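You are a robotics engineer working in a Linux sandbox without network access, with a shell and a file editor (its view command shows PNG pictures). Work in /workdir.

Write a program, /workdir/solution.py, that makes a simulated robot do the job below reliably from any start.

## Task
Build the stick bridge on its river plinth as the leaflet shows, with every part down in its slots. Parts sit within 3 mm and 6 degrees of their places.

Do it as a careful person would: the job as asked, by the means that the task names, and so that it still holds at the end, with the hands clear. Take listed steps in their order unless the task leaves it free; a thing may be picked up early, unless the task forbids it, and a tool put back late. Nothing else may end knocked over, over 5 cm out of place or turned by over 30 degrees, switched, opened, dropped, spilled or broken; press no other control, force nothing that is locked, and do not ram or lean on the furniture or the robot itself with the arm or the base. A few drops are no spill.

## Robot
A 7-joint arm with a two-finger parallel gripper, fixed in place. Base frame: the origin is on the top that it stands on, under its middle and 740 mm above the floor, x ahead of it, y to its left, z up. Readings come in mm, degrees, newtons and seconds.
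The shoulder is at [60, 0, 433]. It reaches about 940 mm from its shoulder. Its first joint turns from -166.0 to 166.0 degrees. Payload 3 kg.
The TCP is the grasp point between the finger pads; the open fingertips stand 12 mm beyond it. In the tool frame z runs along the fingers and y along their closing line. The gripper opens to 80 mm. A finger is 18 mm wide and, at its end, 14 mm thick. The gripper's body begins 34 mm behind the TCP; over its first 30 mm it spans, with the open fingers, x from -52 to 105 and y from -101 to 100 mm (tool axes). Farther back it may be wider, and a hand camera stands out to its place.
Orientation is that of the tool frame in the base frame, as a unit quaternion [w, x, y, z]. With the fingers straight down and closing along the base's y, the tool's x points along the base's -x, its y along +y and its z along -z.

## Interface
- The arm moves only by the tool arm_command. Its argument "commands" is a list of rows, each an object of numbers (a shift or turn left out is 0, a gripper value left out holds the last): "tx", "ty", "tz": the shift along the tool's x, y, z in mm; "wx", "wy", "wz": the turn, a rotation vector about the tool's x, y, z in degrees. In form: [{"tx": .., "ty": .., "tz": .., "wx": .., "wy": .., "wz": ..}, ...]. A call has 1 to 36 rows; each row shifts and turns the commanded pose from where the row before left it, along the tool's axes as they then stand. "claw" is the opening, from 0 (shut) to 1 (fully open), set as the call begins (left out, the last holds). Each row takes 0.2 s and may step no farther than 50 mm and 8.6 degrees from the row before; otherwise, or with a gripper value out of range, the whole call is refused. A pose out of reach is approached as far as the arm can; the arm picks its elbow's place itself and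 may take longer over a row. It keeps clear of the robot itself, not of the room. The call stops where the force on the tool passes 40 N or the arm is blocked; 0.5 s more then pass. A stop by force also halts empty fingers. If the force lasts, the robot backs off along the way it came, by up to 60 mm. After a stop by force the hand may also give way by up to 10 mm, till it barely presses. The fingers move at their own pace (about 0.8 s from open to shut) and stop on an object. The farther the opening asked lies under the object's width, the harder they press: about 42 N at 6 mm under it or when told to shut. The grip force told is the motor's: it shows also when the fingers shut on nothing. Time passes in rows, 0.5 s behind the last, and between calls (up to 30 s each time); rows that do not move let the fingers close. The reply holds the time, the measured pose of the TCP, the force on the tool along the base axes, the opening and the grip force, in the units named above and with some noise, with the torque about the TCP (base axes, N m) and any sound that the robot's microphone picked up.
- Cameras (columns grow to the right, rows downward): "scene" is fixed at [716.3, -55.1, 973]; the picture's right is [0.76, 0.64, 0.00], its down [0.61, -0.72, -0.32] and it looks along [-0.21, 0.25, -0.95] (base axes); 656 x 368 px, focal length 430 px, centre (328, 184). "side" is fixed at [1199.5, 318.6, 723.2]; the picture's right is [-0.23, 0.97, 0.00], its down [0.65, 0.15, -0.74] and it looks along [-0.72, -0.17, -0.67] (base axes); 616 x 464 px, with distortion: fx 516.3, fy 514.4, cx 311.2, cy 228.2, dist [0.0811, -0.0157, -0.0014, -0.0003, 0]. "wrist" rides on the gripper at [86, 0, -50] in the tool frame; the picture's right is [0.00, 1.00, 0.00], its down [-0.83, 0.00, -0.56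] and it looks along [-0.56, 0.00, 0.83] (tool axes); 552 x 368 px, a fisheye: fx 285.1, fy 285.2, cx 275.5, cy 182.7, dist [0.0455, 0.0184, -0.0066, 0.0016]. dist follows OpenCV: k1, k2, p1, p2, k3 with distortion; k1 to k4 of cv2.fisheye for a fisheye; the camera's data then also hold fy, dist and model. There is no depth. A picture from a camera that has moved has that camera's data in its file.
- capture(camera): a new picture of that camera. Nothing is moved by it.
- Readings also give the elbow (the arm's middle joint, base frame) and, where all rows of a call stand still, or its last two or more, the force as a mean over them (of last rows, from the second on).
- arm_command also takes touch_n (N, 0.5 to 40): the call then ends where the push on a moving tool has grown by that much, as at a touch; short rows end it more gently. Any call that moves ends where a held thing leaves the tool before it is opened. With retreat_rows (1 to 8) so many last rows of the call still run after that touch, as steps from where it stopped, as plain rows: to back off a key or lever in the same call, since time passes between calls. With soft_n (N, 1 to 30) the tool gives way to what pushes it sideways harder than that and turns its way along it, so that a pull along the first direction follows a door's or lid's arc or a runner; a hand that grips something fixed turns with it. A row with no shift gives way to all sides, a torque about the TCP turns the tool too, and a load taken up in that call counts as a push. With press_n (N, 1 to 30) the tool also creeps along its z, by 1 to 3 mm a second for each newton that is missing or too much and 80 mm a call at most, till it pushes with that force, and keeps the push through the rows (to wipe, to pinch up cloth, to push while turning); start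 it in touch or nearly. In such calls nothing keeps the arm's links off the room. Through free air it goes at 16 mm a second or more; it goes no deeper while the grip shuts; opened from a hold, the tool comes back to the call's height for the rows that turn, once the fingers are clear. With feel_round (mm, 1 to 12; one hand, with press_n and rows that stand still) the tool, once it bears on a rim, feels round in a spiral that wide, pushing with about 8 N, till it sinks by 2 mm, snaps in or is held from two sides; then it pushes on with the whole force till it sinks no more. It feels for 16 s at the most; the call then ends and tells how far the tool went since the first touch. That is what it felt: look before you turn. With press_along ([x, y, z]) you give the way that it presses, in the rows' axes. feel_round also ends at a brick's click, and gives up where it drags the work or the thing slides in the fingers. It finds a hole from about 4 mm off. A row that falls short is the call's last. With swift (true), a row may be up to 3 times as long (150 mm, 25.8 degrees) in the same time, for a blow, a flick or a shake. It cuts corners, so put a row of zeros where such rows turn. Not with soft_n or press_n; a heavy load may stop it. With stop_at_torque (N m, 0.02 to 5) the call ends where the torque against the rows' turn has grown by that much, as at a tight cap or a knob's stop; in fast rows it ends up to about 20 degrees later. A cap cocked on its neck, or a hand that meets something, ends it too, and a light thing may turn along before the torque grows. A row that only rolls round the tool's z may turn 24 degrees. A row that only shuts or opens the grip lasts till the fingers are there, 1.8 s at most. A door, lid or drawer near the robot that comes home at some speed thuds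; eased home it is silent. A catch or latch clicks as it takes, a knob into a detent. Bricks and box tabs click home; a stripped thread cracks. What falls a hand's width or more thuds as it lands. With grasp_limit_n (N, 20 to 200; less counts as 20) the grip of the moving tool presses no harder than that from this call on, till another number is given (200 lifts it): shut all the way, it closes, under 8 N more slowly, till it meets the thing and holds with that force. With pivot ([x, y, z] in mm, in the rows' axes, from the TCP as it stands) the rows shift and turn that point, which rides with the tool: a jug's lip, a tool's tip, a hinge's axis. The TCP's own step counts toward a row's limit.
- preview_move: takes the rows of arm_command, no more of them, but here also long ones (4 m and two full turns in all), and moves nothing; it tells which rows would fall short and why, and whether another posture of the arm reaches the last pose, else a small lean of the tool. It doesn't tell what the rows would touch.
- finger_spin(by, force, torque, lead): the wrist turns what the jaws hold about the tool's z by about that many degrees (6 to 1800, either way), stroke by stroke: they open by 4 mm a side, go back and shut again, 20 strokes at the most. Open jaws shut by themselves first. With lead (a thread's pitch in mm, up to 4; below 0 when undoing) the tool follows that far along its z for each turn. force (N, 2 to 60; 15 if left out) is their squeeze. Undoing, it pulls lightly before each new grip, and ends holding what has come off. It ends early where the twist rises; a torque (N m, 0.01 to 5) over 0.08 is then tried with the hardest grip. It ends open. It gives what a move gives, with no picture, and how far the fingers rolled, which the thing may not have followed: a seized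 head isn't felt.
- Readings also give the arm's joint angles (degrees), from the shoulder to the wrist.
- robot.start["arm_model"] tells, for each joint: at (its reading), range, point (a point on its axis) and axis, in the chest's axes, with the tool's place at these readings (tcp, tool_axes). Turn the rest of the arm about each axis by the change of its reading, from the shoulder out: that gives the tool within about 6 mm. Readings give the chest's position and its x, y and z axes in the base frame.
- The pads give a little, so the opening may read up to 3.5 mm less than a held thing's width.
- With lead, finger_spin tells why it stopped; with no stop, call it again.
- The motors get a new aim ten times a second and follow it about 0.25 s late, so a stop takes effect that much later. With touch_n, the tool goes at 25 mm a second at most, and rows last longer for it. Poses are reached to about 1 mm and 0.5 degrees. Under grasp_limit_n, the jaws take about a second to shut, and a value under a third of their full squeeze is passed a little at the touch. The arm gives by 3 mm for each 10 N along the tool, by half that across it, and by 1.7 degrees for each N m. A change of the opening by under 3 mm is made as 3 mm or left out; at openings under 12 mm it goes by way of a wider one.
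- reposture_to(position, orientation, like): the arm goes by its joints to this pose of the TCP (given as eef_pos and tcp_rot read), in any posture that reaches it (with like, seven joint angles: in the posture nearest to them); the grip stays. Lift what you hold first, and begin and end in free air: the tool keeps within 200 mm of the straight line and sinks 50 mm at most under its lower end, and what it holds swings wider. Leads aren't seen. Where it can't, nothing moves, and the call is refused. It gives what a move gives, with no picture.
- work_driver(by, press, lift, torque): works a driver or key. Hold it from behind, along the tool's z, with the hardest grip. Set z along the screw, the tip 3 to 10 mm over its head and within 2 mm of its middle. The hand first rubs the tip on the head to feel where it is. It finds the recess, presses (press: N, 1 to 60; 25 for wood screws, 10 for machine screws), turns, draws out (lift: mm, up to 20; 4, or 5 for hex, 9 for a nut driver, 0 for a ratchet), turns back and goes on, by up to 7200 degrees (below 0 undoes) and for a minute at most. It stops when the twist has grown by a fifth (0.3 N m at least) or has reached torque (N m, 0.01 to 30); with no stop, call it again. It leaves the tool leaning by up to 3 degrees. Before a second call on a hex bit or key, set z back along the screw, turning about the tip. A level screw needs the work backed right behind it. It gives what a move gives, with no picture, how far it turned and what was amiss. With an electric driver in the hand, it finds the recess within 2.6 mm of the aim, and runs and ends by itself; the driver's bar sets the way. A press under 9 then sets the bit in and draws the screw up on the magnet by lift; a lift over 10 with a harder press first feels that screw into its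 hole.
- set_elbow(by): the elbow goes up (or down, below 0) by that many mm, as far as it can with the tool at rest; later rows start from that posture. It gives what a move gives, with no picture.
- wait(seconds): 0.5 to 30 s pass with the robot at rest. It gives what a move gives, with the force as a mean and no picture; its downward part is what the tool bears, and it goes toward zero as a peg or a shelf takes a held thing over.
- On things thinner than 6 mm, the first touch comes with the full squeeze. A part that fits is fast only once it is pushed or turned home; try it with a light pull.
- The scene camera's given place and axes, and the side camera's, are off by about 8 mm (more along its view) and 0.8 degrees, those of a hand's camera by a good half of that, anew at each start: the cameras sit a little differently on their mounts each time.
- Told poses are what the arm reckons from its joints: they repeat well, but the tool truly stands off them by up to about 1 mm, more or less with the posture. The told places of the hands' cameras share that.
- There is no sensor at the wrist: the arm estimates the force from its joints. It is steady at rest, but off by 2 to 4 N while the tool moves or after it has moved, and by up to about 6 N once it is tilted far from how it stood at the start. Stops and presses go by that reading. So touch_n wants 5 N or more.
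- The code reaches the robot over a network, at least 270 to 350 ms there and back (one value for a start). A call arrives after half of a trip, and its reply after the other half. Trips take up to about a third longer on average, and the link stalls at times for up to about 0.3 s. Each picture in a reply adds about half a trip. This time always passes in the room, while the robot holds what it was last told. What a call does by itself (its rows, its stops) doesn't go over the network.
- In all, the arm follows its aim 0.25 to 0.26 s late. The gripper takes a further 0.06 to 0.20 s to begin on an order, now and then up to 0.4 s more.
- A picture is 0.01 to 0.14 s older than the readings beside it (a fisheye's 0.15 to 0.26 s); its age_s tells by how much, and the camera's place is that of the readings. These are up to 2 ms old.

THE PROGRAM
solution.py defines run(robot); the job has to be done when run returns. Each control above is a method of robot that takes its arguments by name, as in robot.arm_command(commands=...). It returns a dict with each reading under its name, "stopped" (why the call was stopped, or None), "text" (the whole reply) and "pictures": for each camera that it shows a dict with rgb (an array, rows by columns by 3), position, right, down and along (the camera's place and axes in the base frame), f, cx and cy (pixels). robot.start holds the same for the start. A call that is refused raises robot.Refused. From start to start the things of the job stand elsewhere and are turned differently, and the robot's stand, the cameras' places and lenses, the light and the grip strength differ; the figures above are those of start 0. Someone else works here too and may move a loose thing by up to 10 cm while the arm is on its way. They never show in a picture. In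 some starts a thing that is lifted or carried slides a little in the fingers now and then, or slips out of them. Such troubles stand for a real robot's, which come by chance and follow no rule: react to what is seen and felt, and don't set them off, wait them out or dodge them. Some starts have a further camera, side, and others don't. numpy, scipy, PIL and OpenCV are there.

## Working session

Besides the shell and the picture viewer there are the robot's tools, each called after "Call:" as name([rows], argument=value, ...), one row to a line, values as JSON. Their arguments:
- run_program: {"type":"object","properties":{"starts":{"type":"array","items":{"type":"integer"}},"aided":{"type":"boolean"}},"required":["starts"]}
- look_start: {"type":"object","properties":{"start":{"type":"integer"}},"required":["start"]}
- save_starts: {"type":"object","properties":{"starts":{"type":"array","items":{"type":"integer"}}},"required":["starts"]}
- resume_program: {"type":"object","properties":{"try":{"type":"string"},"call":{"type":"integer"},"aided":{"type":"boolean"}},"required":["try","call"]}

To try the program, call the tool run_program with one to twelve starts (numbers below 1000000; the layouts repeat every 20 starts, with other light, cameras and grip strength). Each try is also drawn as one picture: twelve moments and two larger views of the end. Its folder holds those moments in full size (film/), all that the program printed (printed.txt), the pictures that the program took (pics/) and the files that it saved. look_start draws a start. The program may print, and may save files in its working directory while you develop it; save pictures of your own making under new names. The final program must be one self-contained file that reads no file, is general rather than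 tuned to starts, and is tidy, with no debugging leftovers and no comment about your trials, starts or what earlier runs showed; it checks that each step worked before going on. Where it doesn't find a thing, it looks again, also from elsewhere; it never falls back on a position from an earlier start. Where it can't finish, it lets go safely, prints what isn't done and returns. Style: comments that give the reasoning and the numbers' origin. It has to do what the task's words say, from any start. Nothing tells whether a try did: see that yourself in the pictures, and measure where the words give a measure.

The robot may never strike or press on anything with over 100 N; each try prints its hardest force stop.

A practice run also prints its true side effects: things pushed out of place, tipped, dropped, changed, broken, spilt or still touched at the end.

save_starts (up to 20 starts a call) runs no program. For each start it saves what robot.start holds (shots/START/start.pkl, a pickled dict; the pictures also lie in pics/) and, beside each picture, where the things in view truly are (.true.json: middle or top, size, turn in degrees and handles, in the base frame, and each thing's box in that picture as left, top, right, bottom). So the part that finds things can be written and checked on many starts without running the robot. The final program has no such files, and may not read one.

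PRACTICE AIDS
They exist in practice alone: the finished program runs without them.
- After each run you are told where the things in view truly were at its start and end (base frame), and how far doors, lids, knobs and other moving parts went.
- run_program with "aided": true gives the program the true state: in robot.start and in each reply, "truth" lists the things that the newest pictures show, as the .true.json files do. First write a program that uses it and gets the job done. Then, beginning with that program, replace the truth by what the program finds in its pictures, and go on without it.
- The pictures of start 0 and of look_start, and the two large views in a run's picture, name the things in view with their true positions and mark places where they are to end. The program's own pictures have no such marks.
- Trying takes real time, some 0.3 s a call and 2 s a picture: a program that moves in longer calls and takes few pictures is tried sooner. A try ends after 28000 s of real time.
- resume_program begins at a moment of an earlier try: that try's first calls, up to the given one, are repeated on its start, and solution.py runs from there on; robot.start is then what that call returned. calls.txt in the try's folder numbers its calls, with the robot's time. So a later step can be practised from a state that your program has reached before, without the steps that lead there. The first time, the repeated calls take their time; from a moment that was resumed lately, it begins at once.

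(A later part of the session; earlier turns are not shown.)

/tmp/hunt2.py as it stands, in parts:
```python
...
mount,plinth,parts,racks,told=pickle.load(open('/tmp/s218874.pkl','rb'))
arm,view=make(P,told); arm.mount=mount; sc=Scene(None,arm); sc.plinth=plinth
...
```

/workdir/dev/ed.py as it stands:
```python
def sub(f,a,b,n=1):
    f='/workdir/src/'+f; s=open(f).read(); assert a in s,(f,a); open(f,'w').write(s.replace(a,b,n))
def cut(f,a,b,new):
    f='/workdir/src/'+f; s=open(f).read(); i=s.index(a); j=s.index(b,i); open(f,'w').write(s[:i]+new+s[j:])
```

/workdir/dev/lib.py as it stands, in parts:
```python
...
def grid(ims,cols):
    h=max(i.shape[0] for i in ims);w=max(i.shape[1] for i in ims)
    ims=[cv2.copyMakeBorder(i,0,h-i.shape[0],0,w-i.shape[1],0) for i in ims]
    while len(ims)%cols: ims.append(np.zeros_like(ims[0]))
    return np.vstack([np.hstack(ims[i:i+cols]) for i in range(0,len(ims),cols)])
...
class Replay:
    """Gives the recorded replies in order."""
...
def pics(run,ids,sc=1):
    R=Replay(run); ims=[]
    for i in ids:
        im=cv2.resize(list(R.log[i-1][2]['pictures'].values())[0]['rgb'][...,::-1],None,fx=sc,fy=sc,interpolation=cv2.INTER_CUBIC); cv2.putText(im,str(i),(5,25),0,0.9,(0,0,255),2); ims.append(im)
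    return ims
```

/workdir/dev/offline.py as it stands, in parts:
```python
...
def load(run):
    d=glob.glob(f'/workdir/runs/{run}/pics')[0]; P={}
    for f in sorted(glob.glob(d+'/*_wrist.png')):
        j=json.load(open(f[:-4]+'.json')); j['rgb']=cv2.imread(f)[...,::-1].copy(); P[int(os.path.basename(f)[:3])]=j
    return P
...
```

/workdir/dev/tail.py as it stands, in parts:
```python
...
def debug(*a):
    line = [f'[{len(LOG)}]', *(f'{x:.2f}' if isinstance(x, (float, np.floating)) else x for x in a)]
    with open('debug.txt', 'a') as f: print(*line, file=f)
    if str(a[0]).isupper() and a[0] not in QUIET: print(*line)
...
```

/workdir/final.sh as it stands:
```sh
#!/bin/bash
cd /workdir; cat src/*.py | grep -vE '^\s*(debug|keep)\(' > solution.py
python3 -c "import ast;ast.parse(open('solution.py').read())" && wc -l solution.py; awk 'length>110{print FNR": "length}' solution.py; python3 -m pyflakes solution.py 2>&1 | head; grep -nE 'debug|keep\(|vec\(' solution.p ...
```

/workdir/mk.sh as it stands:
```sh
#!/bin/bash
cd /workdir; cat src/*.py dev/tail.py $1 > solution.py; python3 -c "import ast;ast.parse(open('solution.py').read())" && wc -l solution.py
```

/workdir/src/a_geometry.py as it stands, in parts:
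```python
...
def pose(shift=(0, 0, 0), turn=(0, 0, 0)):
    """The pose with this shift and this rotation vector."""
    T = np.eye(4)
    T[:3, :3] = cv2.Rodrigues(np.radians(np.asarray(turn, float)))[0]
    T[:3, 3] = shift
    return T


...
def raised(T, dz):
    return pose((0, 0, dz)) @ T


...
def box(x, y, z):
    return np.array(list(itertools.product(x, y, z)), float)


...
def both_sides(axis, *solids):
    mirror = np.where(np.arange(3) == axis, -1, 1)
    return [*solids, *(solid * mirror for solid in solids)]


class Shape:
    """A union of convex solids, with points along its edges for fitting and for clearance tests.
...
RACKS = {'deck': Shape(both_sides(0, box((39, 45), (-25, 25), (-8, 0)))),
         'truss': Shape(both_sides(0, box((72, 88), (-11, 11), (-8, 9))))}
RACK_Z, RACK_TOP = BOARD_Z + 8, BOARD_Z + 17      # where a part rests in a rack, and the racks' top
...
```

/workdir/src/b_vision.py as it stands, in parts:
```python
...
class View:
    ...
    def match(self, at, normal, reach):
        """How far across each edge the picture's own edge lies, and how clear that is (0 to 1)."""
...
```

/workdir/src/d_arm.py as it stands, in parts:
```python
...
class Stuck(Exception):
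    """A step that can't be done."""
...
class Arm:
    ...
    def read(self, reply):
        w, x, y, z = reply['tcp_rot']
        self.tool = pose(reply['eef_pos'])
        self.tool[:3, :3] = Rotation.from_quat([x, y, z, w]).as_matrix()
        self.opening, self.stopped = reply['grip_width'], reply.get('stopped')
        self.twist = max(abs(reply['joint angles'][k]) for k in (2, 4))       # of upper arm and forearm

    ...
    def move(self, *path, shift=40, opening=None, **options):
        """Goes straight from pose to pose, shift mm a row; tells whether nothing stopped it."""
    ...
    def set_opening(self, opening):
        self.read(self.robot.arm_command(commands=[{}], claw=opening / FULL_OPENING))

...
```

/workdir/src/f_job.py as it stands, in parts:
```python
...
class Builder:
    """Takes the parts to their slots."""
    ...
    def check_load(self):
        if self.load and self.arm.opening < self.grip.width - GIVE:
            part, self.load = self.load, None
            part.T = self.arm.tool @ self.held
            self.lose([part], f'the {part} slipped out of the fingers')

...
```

```bash
cd /workdir && ls dev && grep -n "RACKS\b\|\.racks" src/*.py && python3 - <<'E'
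import cv2
im=cv2.imread('runs/049_start218874/pics/203_wrist.png'); im2=cv2.imread('runs/049_start218874/pics/214_wrist.png')
import numpy as np
cv2.imwrite('/tmp/g.png',np.hstack([cv2.resize((255*(im[45:125,340:420]/255.)**0.6).astype(np.uint8),None,fx=6,fy=6,interpolation=cv2.INTER_CUBIC),cv2.resize((255*(im2[145:225,360:440]/255.)**0.6).astype(np.uint8),None,fx=6,fy=6,interpolation=cv2.INTER_CUBIC)]))
E
for f in dev/*drop* dev/*slip*; do echo "== $f"; head -40 $f; done 2>/dev/null
```

```text
base.py
cam.py
drop.py
dump.py
ed.py
ex1.py
ex2.py
ex3.py
gridfit.py
hunt.py
inhand.py
lib.py
mont.py
offline.py
orth.py
posed.pkl
replay.py
show.py
snap.py
t1.py
t10.py
t11.py
t12.py
t13.py
t14.py
t15.py
t16.py
t17.py
t18.py
t19.py
t2.py
t20.py
t21.py
t22.py
t23.py
t24.py
t25.py
t26.py
t27.py
t28.py
t29.py
t3.py
t30.py
t31.py
t32.py
t33.py
t34.py
t4.py
t5.py
t6.py
t7.py
t8.py
t9.py
tail.py
truss.py
truss2.py
unused.py
src/a_geometry.py:277:RACKS = {'deck': Shape(both_sides(0, box((39, 45), (-25, 25), (-8, 0)))),
src/e_scene.py:63:        self.parts, self.racks, self.slots = [], [], bridge_slots()
src/e_scene.py:75:        return [(BOARD, self.plinth), (STAND, np.eye(4)), *self.racks]
src/e_scene.py:209:        for rest in (RACK_Z, BOARD_Z) if kind in RACKS else (BOARD_Z,):
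src/e_scene.py:222:                        self.racks += [(RACKS[kind], T)] if rest == RACK_Z else []
src/f_job.py:308:        things = [*scene.placed(part), *scene.racks]
src/f_job.py:479:        things, middle = [*scene.placed(part), *scene.racks], moved(part.T, part.shape.middle)
== dev/drop.py


# ---- practice harness: lets parts fall on the way, to exercise the recovery
DROPS = dict(pier=0, deck=0, truss=2, tie=0); CANT = 0.35
_travel = Builder.travel
_rng = None
def travel(self, goal, opening=None):
    global _rng
    if _rng is None: _rng = np.random.default_rng(int(abs(self.arm.mount[0, 3]) * 1e4))
    p = self.load
    if p and DROPS[p.kind] and self.grip.final and getattr(self, '_fresh', 0) != sum(bool(s.part) for s in self.scene.slots) + 1:
        self._fresh = sum(bool(s.part) for s in self.scene.slots) + 1
        DROPS[p.kind] -= 1
        up, *over = self.arch(self.arm.tool, goal, self.load, self.held)
        self.arm.move(up)
        path, T = [], up
        for g in over:
            path += steps(T, g, 40, 8.4); T = g
        k = int(_rng.integers(0, len(path)))
        if _rng.random() < CANT and p.kind in ('pier',):
            T = raised(path[k], 15) @ pose(turn=(_rng.choice((-1, 1)) * 33, 0, 0))
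            if self.fits(T, 40, p): path = path[:k] + [raised(path[k], 15), T]; k += 2
        if k: self.arm.move(*path[:k])
        self.arm.move(*(path[k:k + 3] or [self.arm.tool]), opening=self.grip.width + 25)
        self.arm.move(raised(self.arm.tool, 40))
        self.arm.set_opening(0)
        self.check_load()
    return _travel(self, goal, opening)
Builder.travel = travel
_work = Builder.work_on
def work_on(self, slot):
    if not any(DROPS.values()) and slot.kind not in KINDS: raise Stuck('harness done')
    return _work(self, slot)
KINDS = [k for k in DROPS if DROPS[k]]
Builder.work_on = work_on
== dev/*slip*
```

View /tmp/g.png

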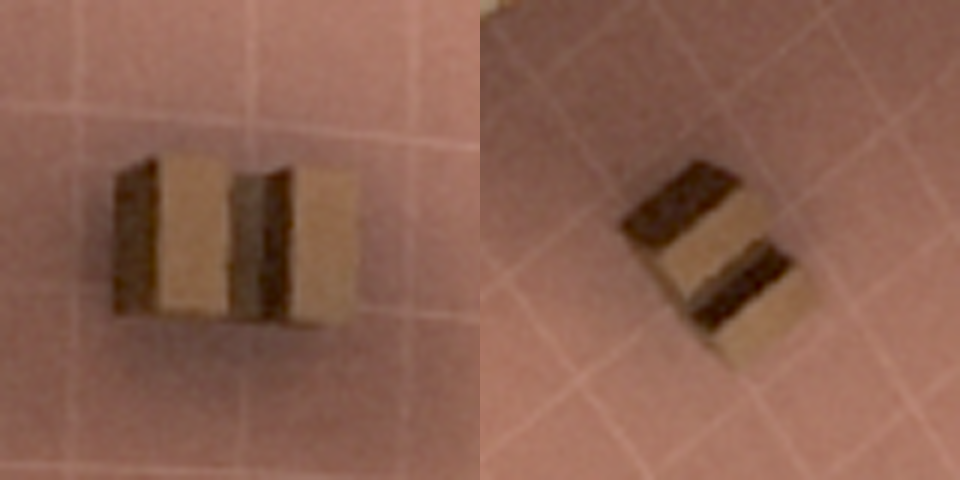

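```bash
cd /workdir && python3 - <<'E'
exec(open('/workdir/dev/ed.py').read())
sub('a_geometry.py',"""         'truss': Shape(both_sides(0, box((72, 88), (-11, 11), (-8, 9))))}""",
"""         'truss': Shape(both_sides(0, box((72, 88), (-11, 11), (-8, 0)),
                                   *both_sides(1, box((72, 88), (3.5, 11), (0, 9)))))}""")
E
python3 /tmp/hunt2.py | grep -E "HUNT|True|False|ref"
cat > dev/rackdrop.py <<'E'


# ---- practice harness: lets each truss fall once, on the way up from its rack
_travel = Builder.travel
_rng, _done = None, set()
def travel(self, goal, opening=None):
    global _rng
    if _rng is None: _rng = np.random.default_rng(int(abs(self.arm.mount[0, 3]) * 1e4))
    p, n = self.load, sum(bool(s.part) for s in self.scene.slots)
    if p and p.kind == 'truss' and n not in _done:
        _done.add(n)
        h = _rng.uniform(8, 60)
        T = raised(self.arm.tool, h) @ pose((_rng.normal(0, 3), _rng.normal(0, 1), 0), (0, _rng.normal(0, 3), _rng.normal(0, 0.5)))
        self.arm.move(raised(self.arm.tool, min(h, 20)), T)
        debug('DROP from', h)
        self.arm.move(raised(T, 40), shift=20, opening=self.grip.width + 6)
        self.arm.move(raised(self.arm.tool, 20))
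        self.arm.set_opening(0)
        self.check_load()
    return _travel(self, goal, opening)
Builder.travel = travel
_work = Builder.work_on
def work_on(self, slot):
    if slot.kind == 'tie': raise Stuck('harness done')
    return _work(self, slot)
Builder.work_on = work_on
E
./mk.sh
```

```text
HUNT truss [-279.15  -41.01   13.1    -6.84   -2.3    90.34] 0.62
True
HUNT truss [-279.15  -41.01   13.1     2.28   -6.83  -89.45] 0.62
True
HUNT truss [-279.15  -41.01   13.1     2.29   -6.83  -89.45] 0.62
True
ref [-1.05 -1.33  5.09 -6.28  2.89  0.43] 0.6208420256004439 [5.9, 20.0, 50.0, 50.0, 20.0, -0.5]
1757 solution.py
```

Call:
run_program(starts=[218874])

```text
start 218874: the program ran to its end; ended at 497 s after 275 calls; force stops 0; side effects: none; picture: runs/050_start218874/film.png
truly, at the start (base frame, mm): bridge pier middle [400.0, -241.0, 39.0], turned 90.0 degrees; bridge pier middle [520.0, -241.0, 39.0], turned 90.0 degrees; bridge pier middle [640.0, -241.0, 39.0], turned 90.0 degrees; road deck middle [738.0, -228.0, 31.0], turned 90.0 degrees; road deck middle [738.0, -84.0, 31.0], turned 90.0 degrees; side truss middle [305.0, -151.0, 57.0], turned 90.0 degrees; side truss middle [240.0, -151.0, 57.0], turned 90.0 degrees; cross tie middle [812.0, -221.0, 26.0], turned 0.0 degrees; cross tie middle [812.0, -91.0, 26.0], turned 0.0 degrees; cross tie middle [862.0, -156.0, 26.0], turned 0.0 degrees; red craft board middle [520.0, -156.0, 18.0], turned 0.0 degrees; river plinth middle [520.0, -111.0, 25.0], turned 0.0 degrees
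truly, at the end (base frame, mm): bridge pier middle [406.0, -111.0, 43.0], turned 180.0 degrees; bridge pier middle [520.0, -111.0, 43.0], turned -180.0 degrees; bridge pier middle [634.0, -111.0, 43.0], turned 180.0 degrees; road deck middle [577.0, -112.0, 57.0], turned 0.0 degrees; road deck middle [463.0, -111.0, 57.0], turned 0.0 degrees; side truss middle [520.0, -78.0, 83.0], turned 0.0 degrees; side truss middle [520.0, -144.0, 83.0], turned 180.0 degrees; cross tie middle [463.0, -111.0, 114.0], turned 0.0 degrees; cross tie middle [520.0, -112.0, 114.0], turned 0.0 degrees; cross tie middle [577.0, -111.0, 114.0], turned 0.0 degrees; river plinth middle [520.0, -112.0, 25.0], turned 0.0 degrees; red craft board middle [520.0, -156.0, 18.0], turned 0.0 degrees; stick bridge leaflet middle [484.0, 159.0, 133.0], turned -7.0 degrees
The bridge is built: all parts are down in their slots.
calls 275 pictures 61 previews 16 t [496.7] cpu 36
```

```bash
cd /workdir && ./mk.sh dev/rackdrop.py
```

```text
1783 solution.py
```

Call:
run_program(starts=[218874,4000,4001,4009,4015,4011])

```text
start 218874: the program ran to its end; ended at 1009 s after 492 calls; force stops 0; side effects: tb truss1 on the floor; picture: runs/051_start218874/film.png
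truly, at the start (base frame, mm): bridge pier middle [400.0, -241.0, 39.0], turned 90.0 degrees; bridge pier middle [520.0, -241.0, 39.0], turned 90.0 degrees; bridge pier middle [640.0, -241.0, 39.0], turned 90.0 degrees; road deck middle [738.0, -228.0, 31.0], turned 90.0 degrees; road deck middle [738.0, -84.0, 31.0], turned 90.0 degrees; side truss middle [305.0, -151.0, 57.0], turned 90.0 degrees; side truss middle [240.0, -151.0, 57.0], turned 90.0 degrees; cross tie middle [812.0, -221.0, 26.0], turned 0.0 degrees; cross tie middle [812.0, -91.0, 26.0], turned 0.0 degrees; cross tie middle [862.0, -156.0, 26.0], turned 0.0 degrees; red craft board middle [520.0, -156.0, 18.0], turned 0.0 degrees; river plinth middle [520.0, -111.0, 25.0], turned 0.0 degrees
truly, at the end (base frame, mm): bridge pier middle [407.0, -112.0, 43.0], turned -180.0 degrees; bridge pier middle [521.0, -111.0, 43.0], turned -180.0 degrees; bridge pier middle [635.0, -110.0, 43.0], turned -180.0 degrees; road deck middle [578.0, -110.0, 57.0], turned 1.0 degrees; road deck middle [464.0, -111.0, 57.0], turned 1.0 degrees; side truss middle [521.0, -78.0, 83.0], turned 1.0 degrees; side truss middle [935.0, -731.0, -704.0], turned 150.0 degrees; cross tie middle [812.0, -221.0, 26.0], turned 0.0 degrees; cross tie middle [812.0, -91.0, 26.0], turned 0.0 degrees; cross tie middle [862.0, -156.0, 26.0], turned 0.0 degrees; river plinth middle [520.0, -111.0, 25.0], turned 0.0 degrees; red craft board middle [520.0, -156.0, 18.0], turned 0.0 degrees; stick bridge leaflet middle [484.0, 159.0, 133.0], turned -7.0 degrees
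Once more: the truss at (302, -152, 144) slipped out of the fingers
Once more: the truss at (240, -152, 138) slipped out of the fingers
[249] RELAY [  28.5    12.85    4.5   -20.53 -116.4   116.4 ] [  15.24 -143.58    3.04   87.76  -23.62  -23.4 ]
Once more: the truss at (534, -254, 85) slipped out of the fingers
Once more: moved: truss at (600, -145, 116)
Once more: moved: truss at (527, -144, 143)
[491] ERROR 
Stopped: not found: truss. Not done: truss at (0, -33, 34) of the plinth; tie at (0, 0, 88) of the plinth; tie at (-57, 0, 88) of the plinth; tie at (57, 0, 88) of the plinth
calls 492 pictures 123 previews 95 t [1008.6] cpu 229

start 4000: the program ran to its end; ended at 699 s after 354 calls; force stops 0; side effects: none; picture: runs/051_start4000/film.png
truly, at the start (base frame, mm): bridge pier middle [489.0, 77.0, 39.0], turned 135.0 degrees; bridge pier middle [573.0, 162.0, 39.0], turned 135.0 degrees; bridge pier middle [658.0, 247.0, 39.0], turned 135.0 degrees; road deck middle [718.0, 325.0, 31.0], turned 135.0 degrees; road deck middle [617.0, 427.0, 31.0], turned 135.0 degrees; side truss middle [358.0, 74.0, 57.0], turned 135.0 degrees; side truss middle [312.0, 28.0, 57.0], turned 135.0 degrees; cross tie middle [766.0, 383.0, 26.0], turned 45.0 degrees; cross tie middle [674.0, 475.0, 26.0], turned 45.0 degrees; cross tie middle [755.0, 464.0, 26.0], turned 45.0 degrees; red craft board middle [513.0, 222.0, 18.0], turned 45.0 degrees; river plinth middle [481.0, 254.0, 25.0], turned 45.0 degrees
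truly, at the end (base frame, mm): bridge pier middle [401.0, 173.0, 43.0], turned -135.0 degrees; bridge pier middle [482.0, 254.0, 43.0], turned -135.0 degrees; bridge pier middle [562.0, 334.0, 43.0], turned -135.0 degrees; road deck middle [522.0, 294.0, 57.0], turned 45.0 degrees; road deck middle [442.0, 213.0, 57.0], turned 45.0 degrees; side truss middle [505.0, 230.0, 83.0], turned -135.0 degrees; side truss middle [459.0, 277.0, 83.0], turned -135.0 degrees; cross tie middle [766.0, 383.0, 26.0], turned 45.0 degrees; cross tie middle [674.0, 475.0, 26.0], turned 45.0 degrees; cross tie middle [755.0, 464.0, 26.0], turned 45.0 degrees; river plinth middle [482.0, 254.0, 25.0], turned 45.0 degrees; red craft board middle [513.0, 222.0, 18.0], turned 45.0 degrees; stick bridge leaflet middle [253.0, 444.0, 133.0], turned 42.0 degrees
Once more: the deck at (583, 386, 98) slipped out of the fingers
Once more: the truss at (357, 71, 143) slipped out of the fingers
[220] RELAY [ 57.    -9.5   72.5  -69.28  69.28  69.28] [ -15.25 -143.58    3.01  -29.51  110.31 -110.44]
Once more: the truss at (312, 29, 91) slipped out of the fingers
Once more: the truss at (572, 140, 135) slipped out of the fingers
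[353] ERROR 
Stopped: harness done. Not done: tie at (0, 0, 88) of the plinth; tie at (-57, 0, 88) of the plinth; tie at (57, 0, 88) of the plinth
calls 354 pictures 80 previews 47 t [699.0] cpu 105

start 4001: the program ran to its end; ended at 508 s after 261 calls; force stops 0; side effects: none; picture: runs/051_start4001/film.png
truly, at the start (base frame, mm): bridge pier middle [466.0, 453.0, 39.0], turned -45.0 degrees; bridge pier middle [381.0, 368.0, 39.0], turned -45.0 degrees; bridge pier middle [296.0, 284.0, 39.0], turned -45.0 degrees; road deck middle [236.0, 205.0, 31.0], turned -45.0 degrees; road deck middle [338.0, 103.0, 31.0], turned -45.0 degrees; side truss middle [597.0, 457.0, 57.0], turned -45.0 degrees; side truss middle [643.0, 503.0, 57.0], turned -45.0 degrees; cross tie middle [189.0, 148.0, 26.0], turned -135.0 degrees; cross tie middle [281.0, 56.0, 26.0], turned -135.0 degrees; cross tie middle [199.0, 66.0, 26.0], turned -135.0 degrees; stick bridge leaflet middle [761.0, 169.0, 133.0], turned -132.0 degrees; river plinth middle [473.0, 276.0, 25.0], turned -135.0 degrees
truly, at the end (base frame, mm): bridge pier middle [554.0, 357.0, 43.0], turned 45.0 degrees; bridge pier middle [473.0, 276.0, 43.0], turned 45.0 degrees; bridge pier middle [393.0, 196.0, 43.0], turned 45.0 degrees; road deck middle [433.0, 236.0, 57.0], turned 45.0 degrees; road deck middle [514.0, 316.0, 57.0], turned 45.0 degrees; side truss middle [496.0, 253.0, 83.0], turned -135.0 degrees; side truss middle [450.0, 300.0, 83.0], turned -135.0 degrees; cross tie middle [189.0, 148.0, 26.0], turned -135.0 degrees; cross tie middle [281.0, 56.0, 26.0], turned -135.0 degrees; cross tie middle [199.0, 66.0, 26.0], turned -135.0 degrees; river plinth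 middle [473.0, 276.0, 25.0], turned -135.0 degrees; red craft board middle [441.0, 308.0, 18.0], turned -135.0 degrees; stick bridge leaflet middle [761.0, 169.0, 133.0], turned -132.0 degrees
Once more: the truss at (596, 458, 142) slipped out of the fingers
Once more: the truss at (641, 505, 122) slipped out of the fingers
[260] ERROR 
Stopped: harness done. Not done: tie at (0, 0, 88) of the plinth; tie at (-57, 0, 88) of the plinth; tie at (57, 0, 88) of the plinth
calls 261 pictures 60 previews 27 t [507.5] cpu 73

start 4009: the program ran to its end; ended at 516 s after 260 calls; force stops 0; side effects: none; picture: runs/051_start4009/film.png
truly, at the start (base frame, mm): bridge pier middle [391.0, 300.0, 39.0], turned 180.0 degrees; bridge pier middle [391.0, 420.0, 39.0], turned 180.0 degrees; bridge pier middle [391.0, 540.0, 39.0], turned 180.0 degrees; road deck middle [378.0, 638.0, 31.0], turned 180.0 degrees; road deck middle [234.0, 638.0, 31.0], turned 180.0 degrees; side truss middle [301.0, 205.0, 57.0], turned 180.0 degrees; side truss middle [301.0, 140.0, 57.0], turned 180.0 degrees; cross tie middle [371.0, 712.0, 26.0], turned 90.0 degrees; cross tie middle [241.0, 712.0, 26.0], turned 90.0 degrees; cross tie middle [306.0, 762.0, 26.0], turned 90.0 degrees; stick bridge leaflet middle [-5.0, 470.0, 133.0], turned 83.0 degrees; river plinth middle [261.0, 420.0, 25.0], turned 90.0 degrees; red craft board middle [306.0, 420.0, 18.0], turned 90.0 degrees
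truly, at the end (base frame, mm): bridge pier middle [261.0, 306.0, 43.0], turned -90.0 degrees; bridge pier middle [261.0, 420.0, 43.0], turned -90.0 degrees; bridge pier middle [261.0, 535.0, 43.0], turned -90.0 degrees; road deck middle [261.0, 478.0, 57.0], turned 90.0 degrees; road deck middle [261.0, 363.0, 57.0], turned 90.0 degrees; side truss middle [228.0, 421.0, 83.0], turned -90.0 degrees; side truss middle [294.0, 420.0, 83.0], turned -90.0 degrees; cross tie middle [371.0, 712.0, 26.0], turned 90.0 degrees; cross tie middle [241.0, 712.0, 26.0], turned 90.0 degrees; cross tie middle [306.0, 762.0, 26.0], turned 90.0 degrees; river plinth middle [261.0, 420.0, 25.0], turned 90.0 degrees; red craft board middle [306.0, 420.0, 18.0], turned 90.0 degrees; stick bridge leaflet middle [-5.0, 470.0, 133.0], turned 83.0 degrees
Once more: the truss at (300, 205, 105) slipped out of the fingers
Once more: the truss at (293, 142, 101) slipped out of the fingers
[259] ERROR 
Stopped: harness done. Not done: tie at (0, 0, 88) of the plinth; tie at (-57, 0, 88) of the plinth; tie at (57, 0, 88) of the plinth
calls 260 pictures 60 previews 27 t [515.9] cpu 72

start 4015: the program ran to its end; ended at 662 s after 322 calls; force stops 0; side effects: none; picture: runs/051_start4015/film.png
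truly, at the start (base frame, mm): bridge pier middle [650.0, 291.0, 39.0], turned -90.0 degrees; bridge pier middle [530.0, 291.0, 39.0], turned -90.0 degrees; bridge pier middle [410.0, 291.0, 39.0], turned -90.0 degrees; road deck middle [312.0, 278.0, 31.0], turned -90.0 degrees; road deck middle [312.0, 134.0, 31.0], turned -90.0 degrees; side truss middle [745.0, 201.0, 57.0], turned -90.0 degrees; side truss middle [810.0, 201.0, 57.0], turned -90.0 degrees; cross tie middle [238.0, 271.0, 26.0], turned 180.0 degrees; cross tie middle [238.0, 141.0, 26.0], turned -180.0 degrees; cross tie middle [188.0, 206.0, 26.0], turned 180.0 degrees; river plinth middle [530.0, 161.0, 25.0], turned -180.0 degrees; red craft board middle [530.0, 206.0, 18.0], turned -180.0 degrees; stick bridge leaflet middle [576.0, -114.0, 133.0], turned 168.0 degrees
truly, at the end (base frame, mm): bridge pier middle [645.0, 161.0, 43.0], turned 0.0 degrees; bridge pier middle [530.0, 161.0, 43.0], turned 0.0 degrees; bridge pier middle [416.0, 161.0, 43.0], turned 0.0 degrees; road deck middle [473.0, 161.0, 57.0], turned -180.0 degrees; road deck middle [588.0, 161.0, 57.0], turned -180.0 degrees; side truss middle [529.0, 128.0, 83.0], turned -180.0 degrees; side truss middle [530.0, 194.0, 83.0], turned -180.0 degrees; cross tie middle [238.0, 271.0, 26.0], turned 180.0 degrees; cross tie middle [238.0, 141.0, 26.0], turned 180.0 degrees; cross tie middle [188.0, 206.0, 26.0], turned 180.0 degrees; river plinth middle [530.0, 161.0, 25.0], turned 180.0 degrees; red craft board middle [530.0, 206.0, 18.0], turned 180.0 degrees; stick bridge leaflet middle [576.0, -114.0, 133.0], turned 168.0 degrees
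Once more: the truss at (744, 196, 123) slipped out of the fingers
Once more: the truss at (810, 196, 104) slipped out of the fingers
[252] RELAY [  28.5    10.5     4.5    -0.    127.28 -127.28] [  15.25 -143.58    2.93   87.67  -23.5   -23.52]
Once more: the truss at (811, 196, 107) slipped out of the fingers
[288] RELAY [  28.5   -12.85    4.5    20.53 -116.4  -116.4 ] [   0.   -139.5     2.93    0.03 -127.18  127.35]
[321] ERROR 
Stopped: harness done. Not done: tie at (0, 0, 88) of the plinth; tie at (-57, 0, 88) of the plinth; tie at (57, 0, 88) of the plinth
calls 322 pictures 70 previews 39 t [662.0] cpu 92

start 4011: the program ran to its end; ended at 497 s after 260 calls; force stops 0; side effects: none; picture: runs/051_start4011/film.png
truly, at the start (base frame, mm): bridge pier middle [441.0, 300.0, 39.0], turned 180.0 degrees; bridge pier middle [441.0, 420.0, 39.0], turned 180.0 degrees; bridge pier middle [441.0, 540.0, 39.0], turned 180.0 degrees; road deck middle [428.0, 638.0, 31.0], turned 180.0 degrees; road deck middle [284.0, 638.0, 31.0], turned 180.0 degrees; side truss middle [351.0, 205.0, 57.0], turned 180.0 degrees; side truss middle [351.0, 140.0, 57.0], turned 180.0 degrees; cross tie middle [421.0, 712.0, 26.0], turned 90.0 degrees; cross tie middle [291.0, 712.0, 26.0], turned 90.0 degrees; cross tie middle [356.0, 762.0, 26.0], turned 90.0 degrees; stick bridge leaflet middle [33.0, 508.0, 133.0], turned 91.0 degrees
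truly, at the end (base frame, mm): bridge pier middle [312.0, 307.0, 43.0], turned -90.0 degrees; bridge pier middle [312.0, 420.0, 43.0], turned -90.0 degrees; bridge pier middle [312.0, 535.0, 43.0], turned -90.0 degrees; road deck middle [312.0, 478.0, 57.0], turned 90.0 degrees; road deck middle [312.0, 363.0, 57.0], turned 90.0 degrees; side truss middle [279.0, 420.0, 83.0], turned -90.0 degrees; side truss middle [345.0, 420.0, 83.0], turned -90.0 degrees; cross tie middle [421.0, 712.0, 26.0], turned 90.0 degrees; cross tie middle [291.0, 712.0, 26.0], turned 90.0 degrees; cross tie middle [356.0, 762.0, 26.0], turned 90.0 degrees; river plinth middle [312.0, 420.0, 25.0], turned 90.0 degrees; red craft board middle [356.0, 420.0, 18.0], turned 90.0 degrees; stick bridge leaflet middle [33.0, 508.0, 133.0], turned 91.0 degrees
Once more: the truss at (351, 206, 105) slipped out of the fingers
Once more: the truss at (342, 142, 99) slipped out of the fingers
[259] ERROR 
Stopped: harness done. Not done: tie at (0, 0, 88) of the plinth; tie at (-57, 0, 88) of the plinth; tie at (57, 0, 88) of the plinth
calls 260 pictures 60 previews 27 t [497.3] cpu 71
```

```bash
cd /workdir && awk -F'[][]' '$2>=249' runs/051_start218874/debug.txt | grep -vE "hunt \(|registered|inspected|refreshed" | cut -c1-170 | head -50; python3 - <<'E'
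exec(open('/workdir/dev/lib.py').read())
R=Replay('051_start218874')
print([i+1 for i,(n,k,r) in enumerate(R.log) if n=='capture' and i>248])
E
```

```text
[249]   gripped 8.20 [-0.07  0.21  0.69 -0.03 -0.19  0.12]
[249] RELAY [  28.5    12.85    4.5   -20.53 -116.4   116.4 ] [  15.24 -143.58    3.04   87.76  -23.62  -23.4 ]
[257]      ! arm_command stopped in row 6: the force on the tool changed by as much a  [0.9, 1.7, -2.5]
[258]      ! arm_command stopped in row 1: the force on the tool changed by as much a  [1.2, 1.7, -2.1]
[263] TAKE truss at (535, -254, 24) [ 57.     3.12  76.9  100.84 100.84 -41.77] [-0. -0.  0.]
[266]   close look [-1.16 -1.56  0.08 -0.03  0.42 -0.21] 0.79
[269]   gripped 22.80 [ 0.28 -0.03  0.12 -0.01 -0.2  -0.15]
[270] retry the truss at (534, -254, 85) slipped out of the fingers
[283] HUNT truss [-107.93 -305.55   27.23  -20.1    10.76  -52.76] 0.00
[296] HUNT truss [  95.21 -211.64  124.57  -48.98  165.31  -16.63] 0.00
[309] HUNT truss [ -13.1  -169.32  120.4   -86.76 -147.98   26.39] 0.00
[322] HUNT truss [ 79.82 -35.15  96.74  50.72 -57.99 -79.38] 0.57
[338] TAKE truss at (600, -145, 116) [  57.      3.12   76.9   100.84 -100.84   41.77] [0. 0. 0.]
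[340]   close look [ 1.3   0.73 -2.06 -0.05 -1.09 -0.39] 0.12
[340] retry moved: truss at (600, -145, 116)
[353] HUNT truss [ -87.51 -199.54   41.6    -3.88   -5.22  140.37] 0.00
[366] HUNT truss [-147.98 -200.67  111.4   -70.   -154.36   27.89] 0.00
[379] HUNT truss [ -28.96 -203.11  110.02  153.12  -68.16    5.4 ] 0.00
[392] HUNT truss [  7.27 -33.71 124.34 -82.22  83.24 -60.2 ] 0.42
[408] TAKE truss at (527, -144, 143) [ -57.     -3.12   76.9  -100.84  100.84   41.77] [-0. -0.  0.]
[411]   close look [-0.49 -0.14  0.02 -0.01 -0.36 -0.11] 0.10
[411] retry moved: truss at (527, -144, 143)
[424] HUNT truss [ -20.44 -202.85  118.57  -48.29 -147.56   52.91] 0.00
[437] HUNT truss [ 104.02 -229.32   69.26  -33.98  -10.14   26.3 ] 0.00
[450] HUNT truss [  33.78 -240.7   111.6   175.32   35.51   -1.87] 0.00
[463] HUNT truss [  5.23  15.87  38.18 -13.98  -5.65  -6.42] 0.35
[476] HUNT truss [ 84.39  99.32 114.74 -86.05 121.72 -31.64] 0.28
[491] HUNT truss [-452.59   98.1   111.01   54.28  104.6    74.02] 0.14
[491] ERROR 
[266, 274, 277, 280, 283, 287, 290, 293, 296, 300, 303, 306, 309, 313, 316, 319, 322, 326, 329, 332, 335, 340, 344, 347, 350, 353, 357, 360, 363, 366, 370, 373, 376, 379, 383, 386, 389, 392, 396, 399, 402, 405, 411, 415, 418, 421, 424, 428, 431, 434, 437, 441, 444, 447, 450, 454, 457, 460, 463, 467, 470, 473, 476, 480, 485, 488, 491]
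```

```bash
cd /workdir && python3 - <<'E'
exec(open('/workdir/dev/lib.py').read())
ims=pics('051_start218874',[266,274,277,280,283,322],0.8)
cv2.imwrite('/tmp/g.png',grid(ims,3))
R=Replay('051_start218874')
for i in range(266,274):
    n,k,r=R.log[i]; print(i+1,n,r.get('t'),r.get('eef_pos'),r.get('grip_width'),r.get('ft_force'),r.get('sound'),len(k.get('commands',[])),k.get('claw'))
E
```

```text
267 arm_command 549.5 [546.6, -349.2, 42.2] 36.0 [-2.3, 0.1, -1.6] None 5 None
268 arm_command 551.2 [546.5, -348.7, 26.2] 36.0 [-2.4, -0.8, -0.3] None 4 None
269 arm_command 552.6 [546.5, -348.6, 26.2] 22.8 [-2.5, -0.2, -0.2] None 1 0.0
270 arm_command 554.1 [546.0, -349.0, 88.2] 18.7 [-0.6, -0.9, -1.1] None 2 None
271 arm_command 555.5 [546.6, -348.9, 170.1] 79.4 [-1.8, -0.2, -1.9] None 3 1.0
272 preview_move None None None None None 1 None
273 arm_command 557.8 [555.4, -215.0, 170.2] 79.4 [-1.6, 0.6, -1.5] None 6 None
274 capture None None None None None 0 None
```

View /tmp/g.png

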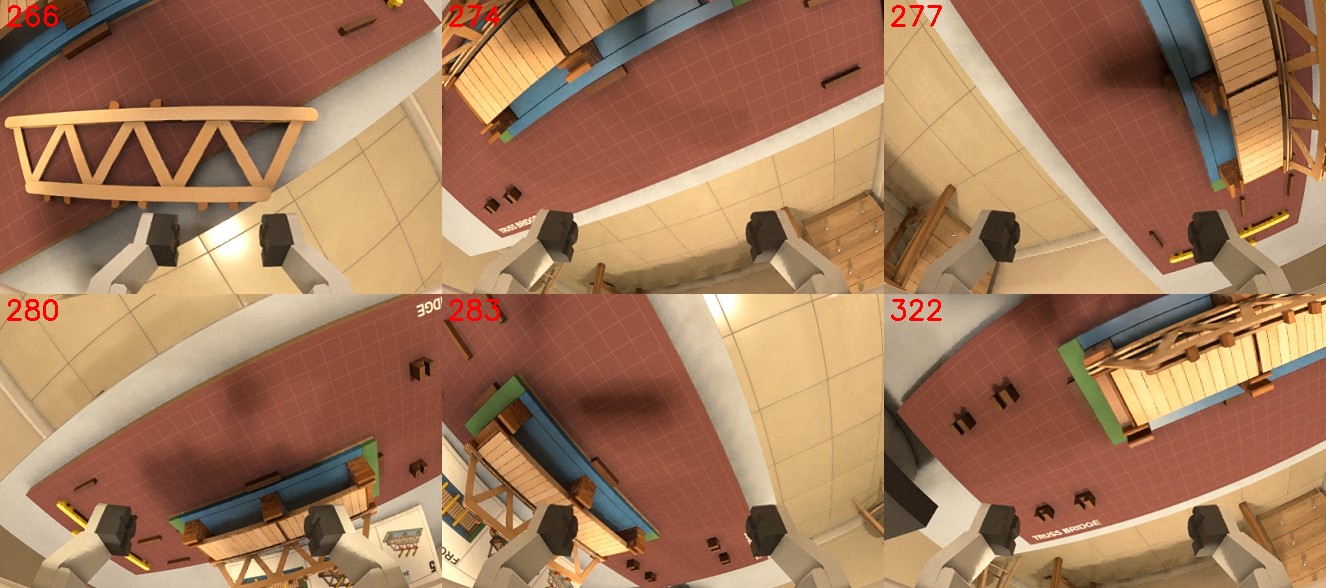

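```bash
cd /workdir && python3 - <<'E'
import glob,re,pickle,os
for f in sorted(glob.glob('runs/0[2-5]*/debug.txt')):
    ev=[(int(m[1]),m[2]) for l in open(f) if (m:=re.match(r'\[(\d+)\].*the (\w+) at .* slipped out',l))]
    if not ev or not os.path.exists(f[:-9]+'log.pkl'): continue
    log=pickle.load(open(f[:-9]+'log.pkl','rb'))[1]
    for i,k in ev:
        n,kw,r=log[i-1]
        if n=='arm_command' and kw.get('claw')==0.0 and len(kw['commands'])==1: continue   # harness
        prev=[x[2]['grip_width'] for x in log[max(i-4,0):i] if 'grip_width' in x[2]]
        if prev[-1]>1: print(f[5:-10],i,k,n,prev,len(kw.get('commands',[])))
        else: print(k[0],end='')
E
sed -n '/def check_load/,/^$/p;/def put_back/,/^$/p;/def set_down/,/^$/p' src/f_job.py
```

```text
ppppptppppp024_start100 353 deck arm_command [61.4, 61.4, 49.4, 18.4] 2
pptppppp026_start209 226 deck arm_command [62.0, 50.0, 50.0, 23.4] 14
029_start229 29 pier arm_command [34.2, 34.2, 21.5, 16.8] 2
pppp036_start309 228 deck arm_command [61.9, 61.9, 50.0, 43.5] 2
pp039_start412 80 pier arm_command [34.0, 34.0, 21.6, 17.2] 2
ppppp040_start429 215 deck arm_command [62.0, 62.0, 49.9, 17.4] 2
dtp040_start431 140 deck arm_command [61.9, 61.9, 49.9, 40.1] 2
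040_start431 199 deck arm_command [61.7, 61.7, 49.9, 24.7] 2
ppptppp051_start218874 270 truss arm_command [36.0, 36.0, 22.8, 18.7] 2
051_start4000 102 deck arm_command [62.0, 49.8, 49.8, 7.6] 12
tt    def check_load(self):
        if self.load and self.arm.opening < self.grip.width - GIVE:
            part, self.load = self.load, None
            part.T = self.arm.tool @ self.held
            self.lose([part], f'the {part} slipped out of the fingers')

    def set_down(self, height):
        """Lowers the tool to a height, or till the load touches something, and lets go."""
        self.arm.feel(raised(self.arm.tool, height - self.arm.tool[2, 3]), 3)
        self.load.T = self.arm.tool @ self.held
        self.let_go()

    def put_back(self):
        """Returns a load to where it was taken, or else sets it down on what is below."""
        with contextlib.suppress(Retry):
            if self.load:
                self.put_down(self.origin)
        if self.load:
            self.set_down(0)
```

```bash
cd /workdir && ./final.sh 2>&1 | grep -v pyflakes; python3 dev/unused.py; diff solution.py bak/final_048.py; grep -ciE "harness|pickle|truth" solution.py; cp solution.py bak/final_052.py; mkdir -p bak/src_052 && cp src/*.py bak/src_052/
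```

```text
1693 solution.py
43:    return Rotation.from_matrix(T[:3, :3]).as_rotvec(degrees=True)
612:    jitter[:, :3, :3] = Rotation.from_rotvec(RANDOM.normal(0, step / levers, (len(poses), 3))).as_matrix()
unused def run
unused arg place view
undefined set()
278,279c278
<          'truss': Shape(both_sides(0, box((72, 88), (-11, 11), (-8, 0)),
<                                    *both_sides(1, box((72, 88), (3.5, 11), (0, 9)))))}
---
>          'truss': Shape(both_sides(0, box((72, 88), (-11, 11), (-8, 9))))}
0
```

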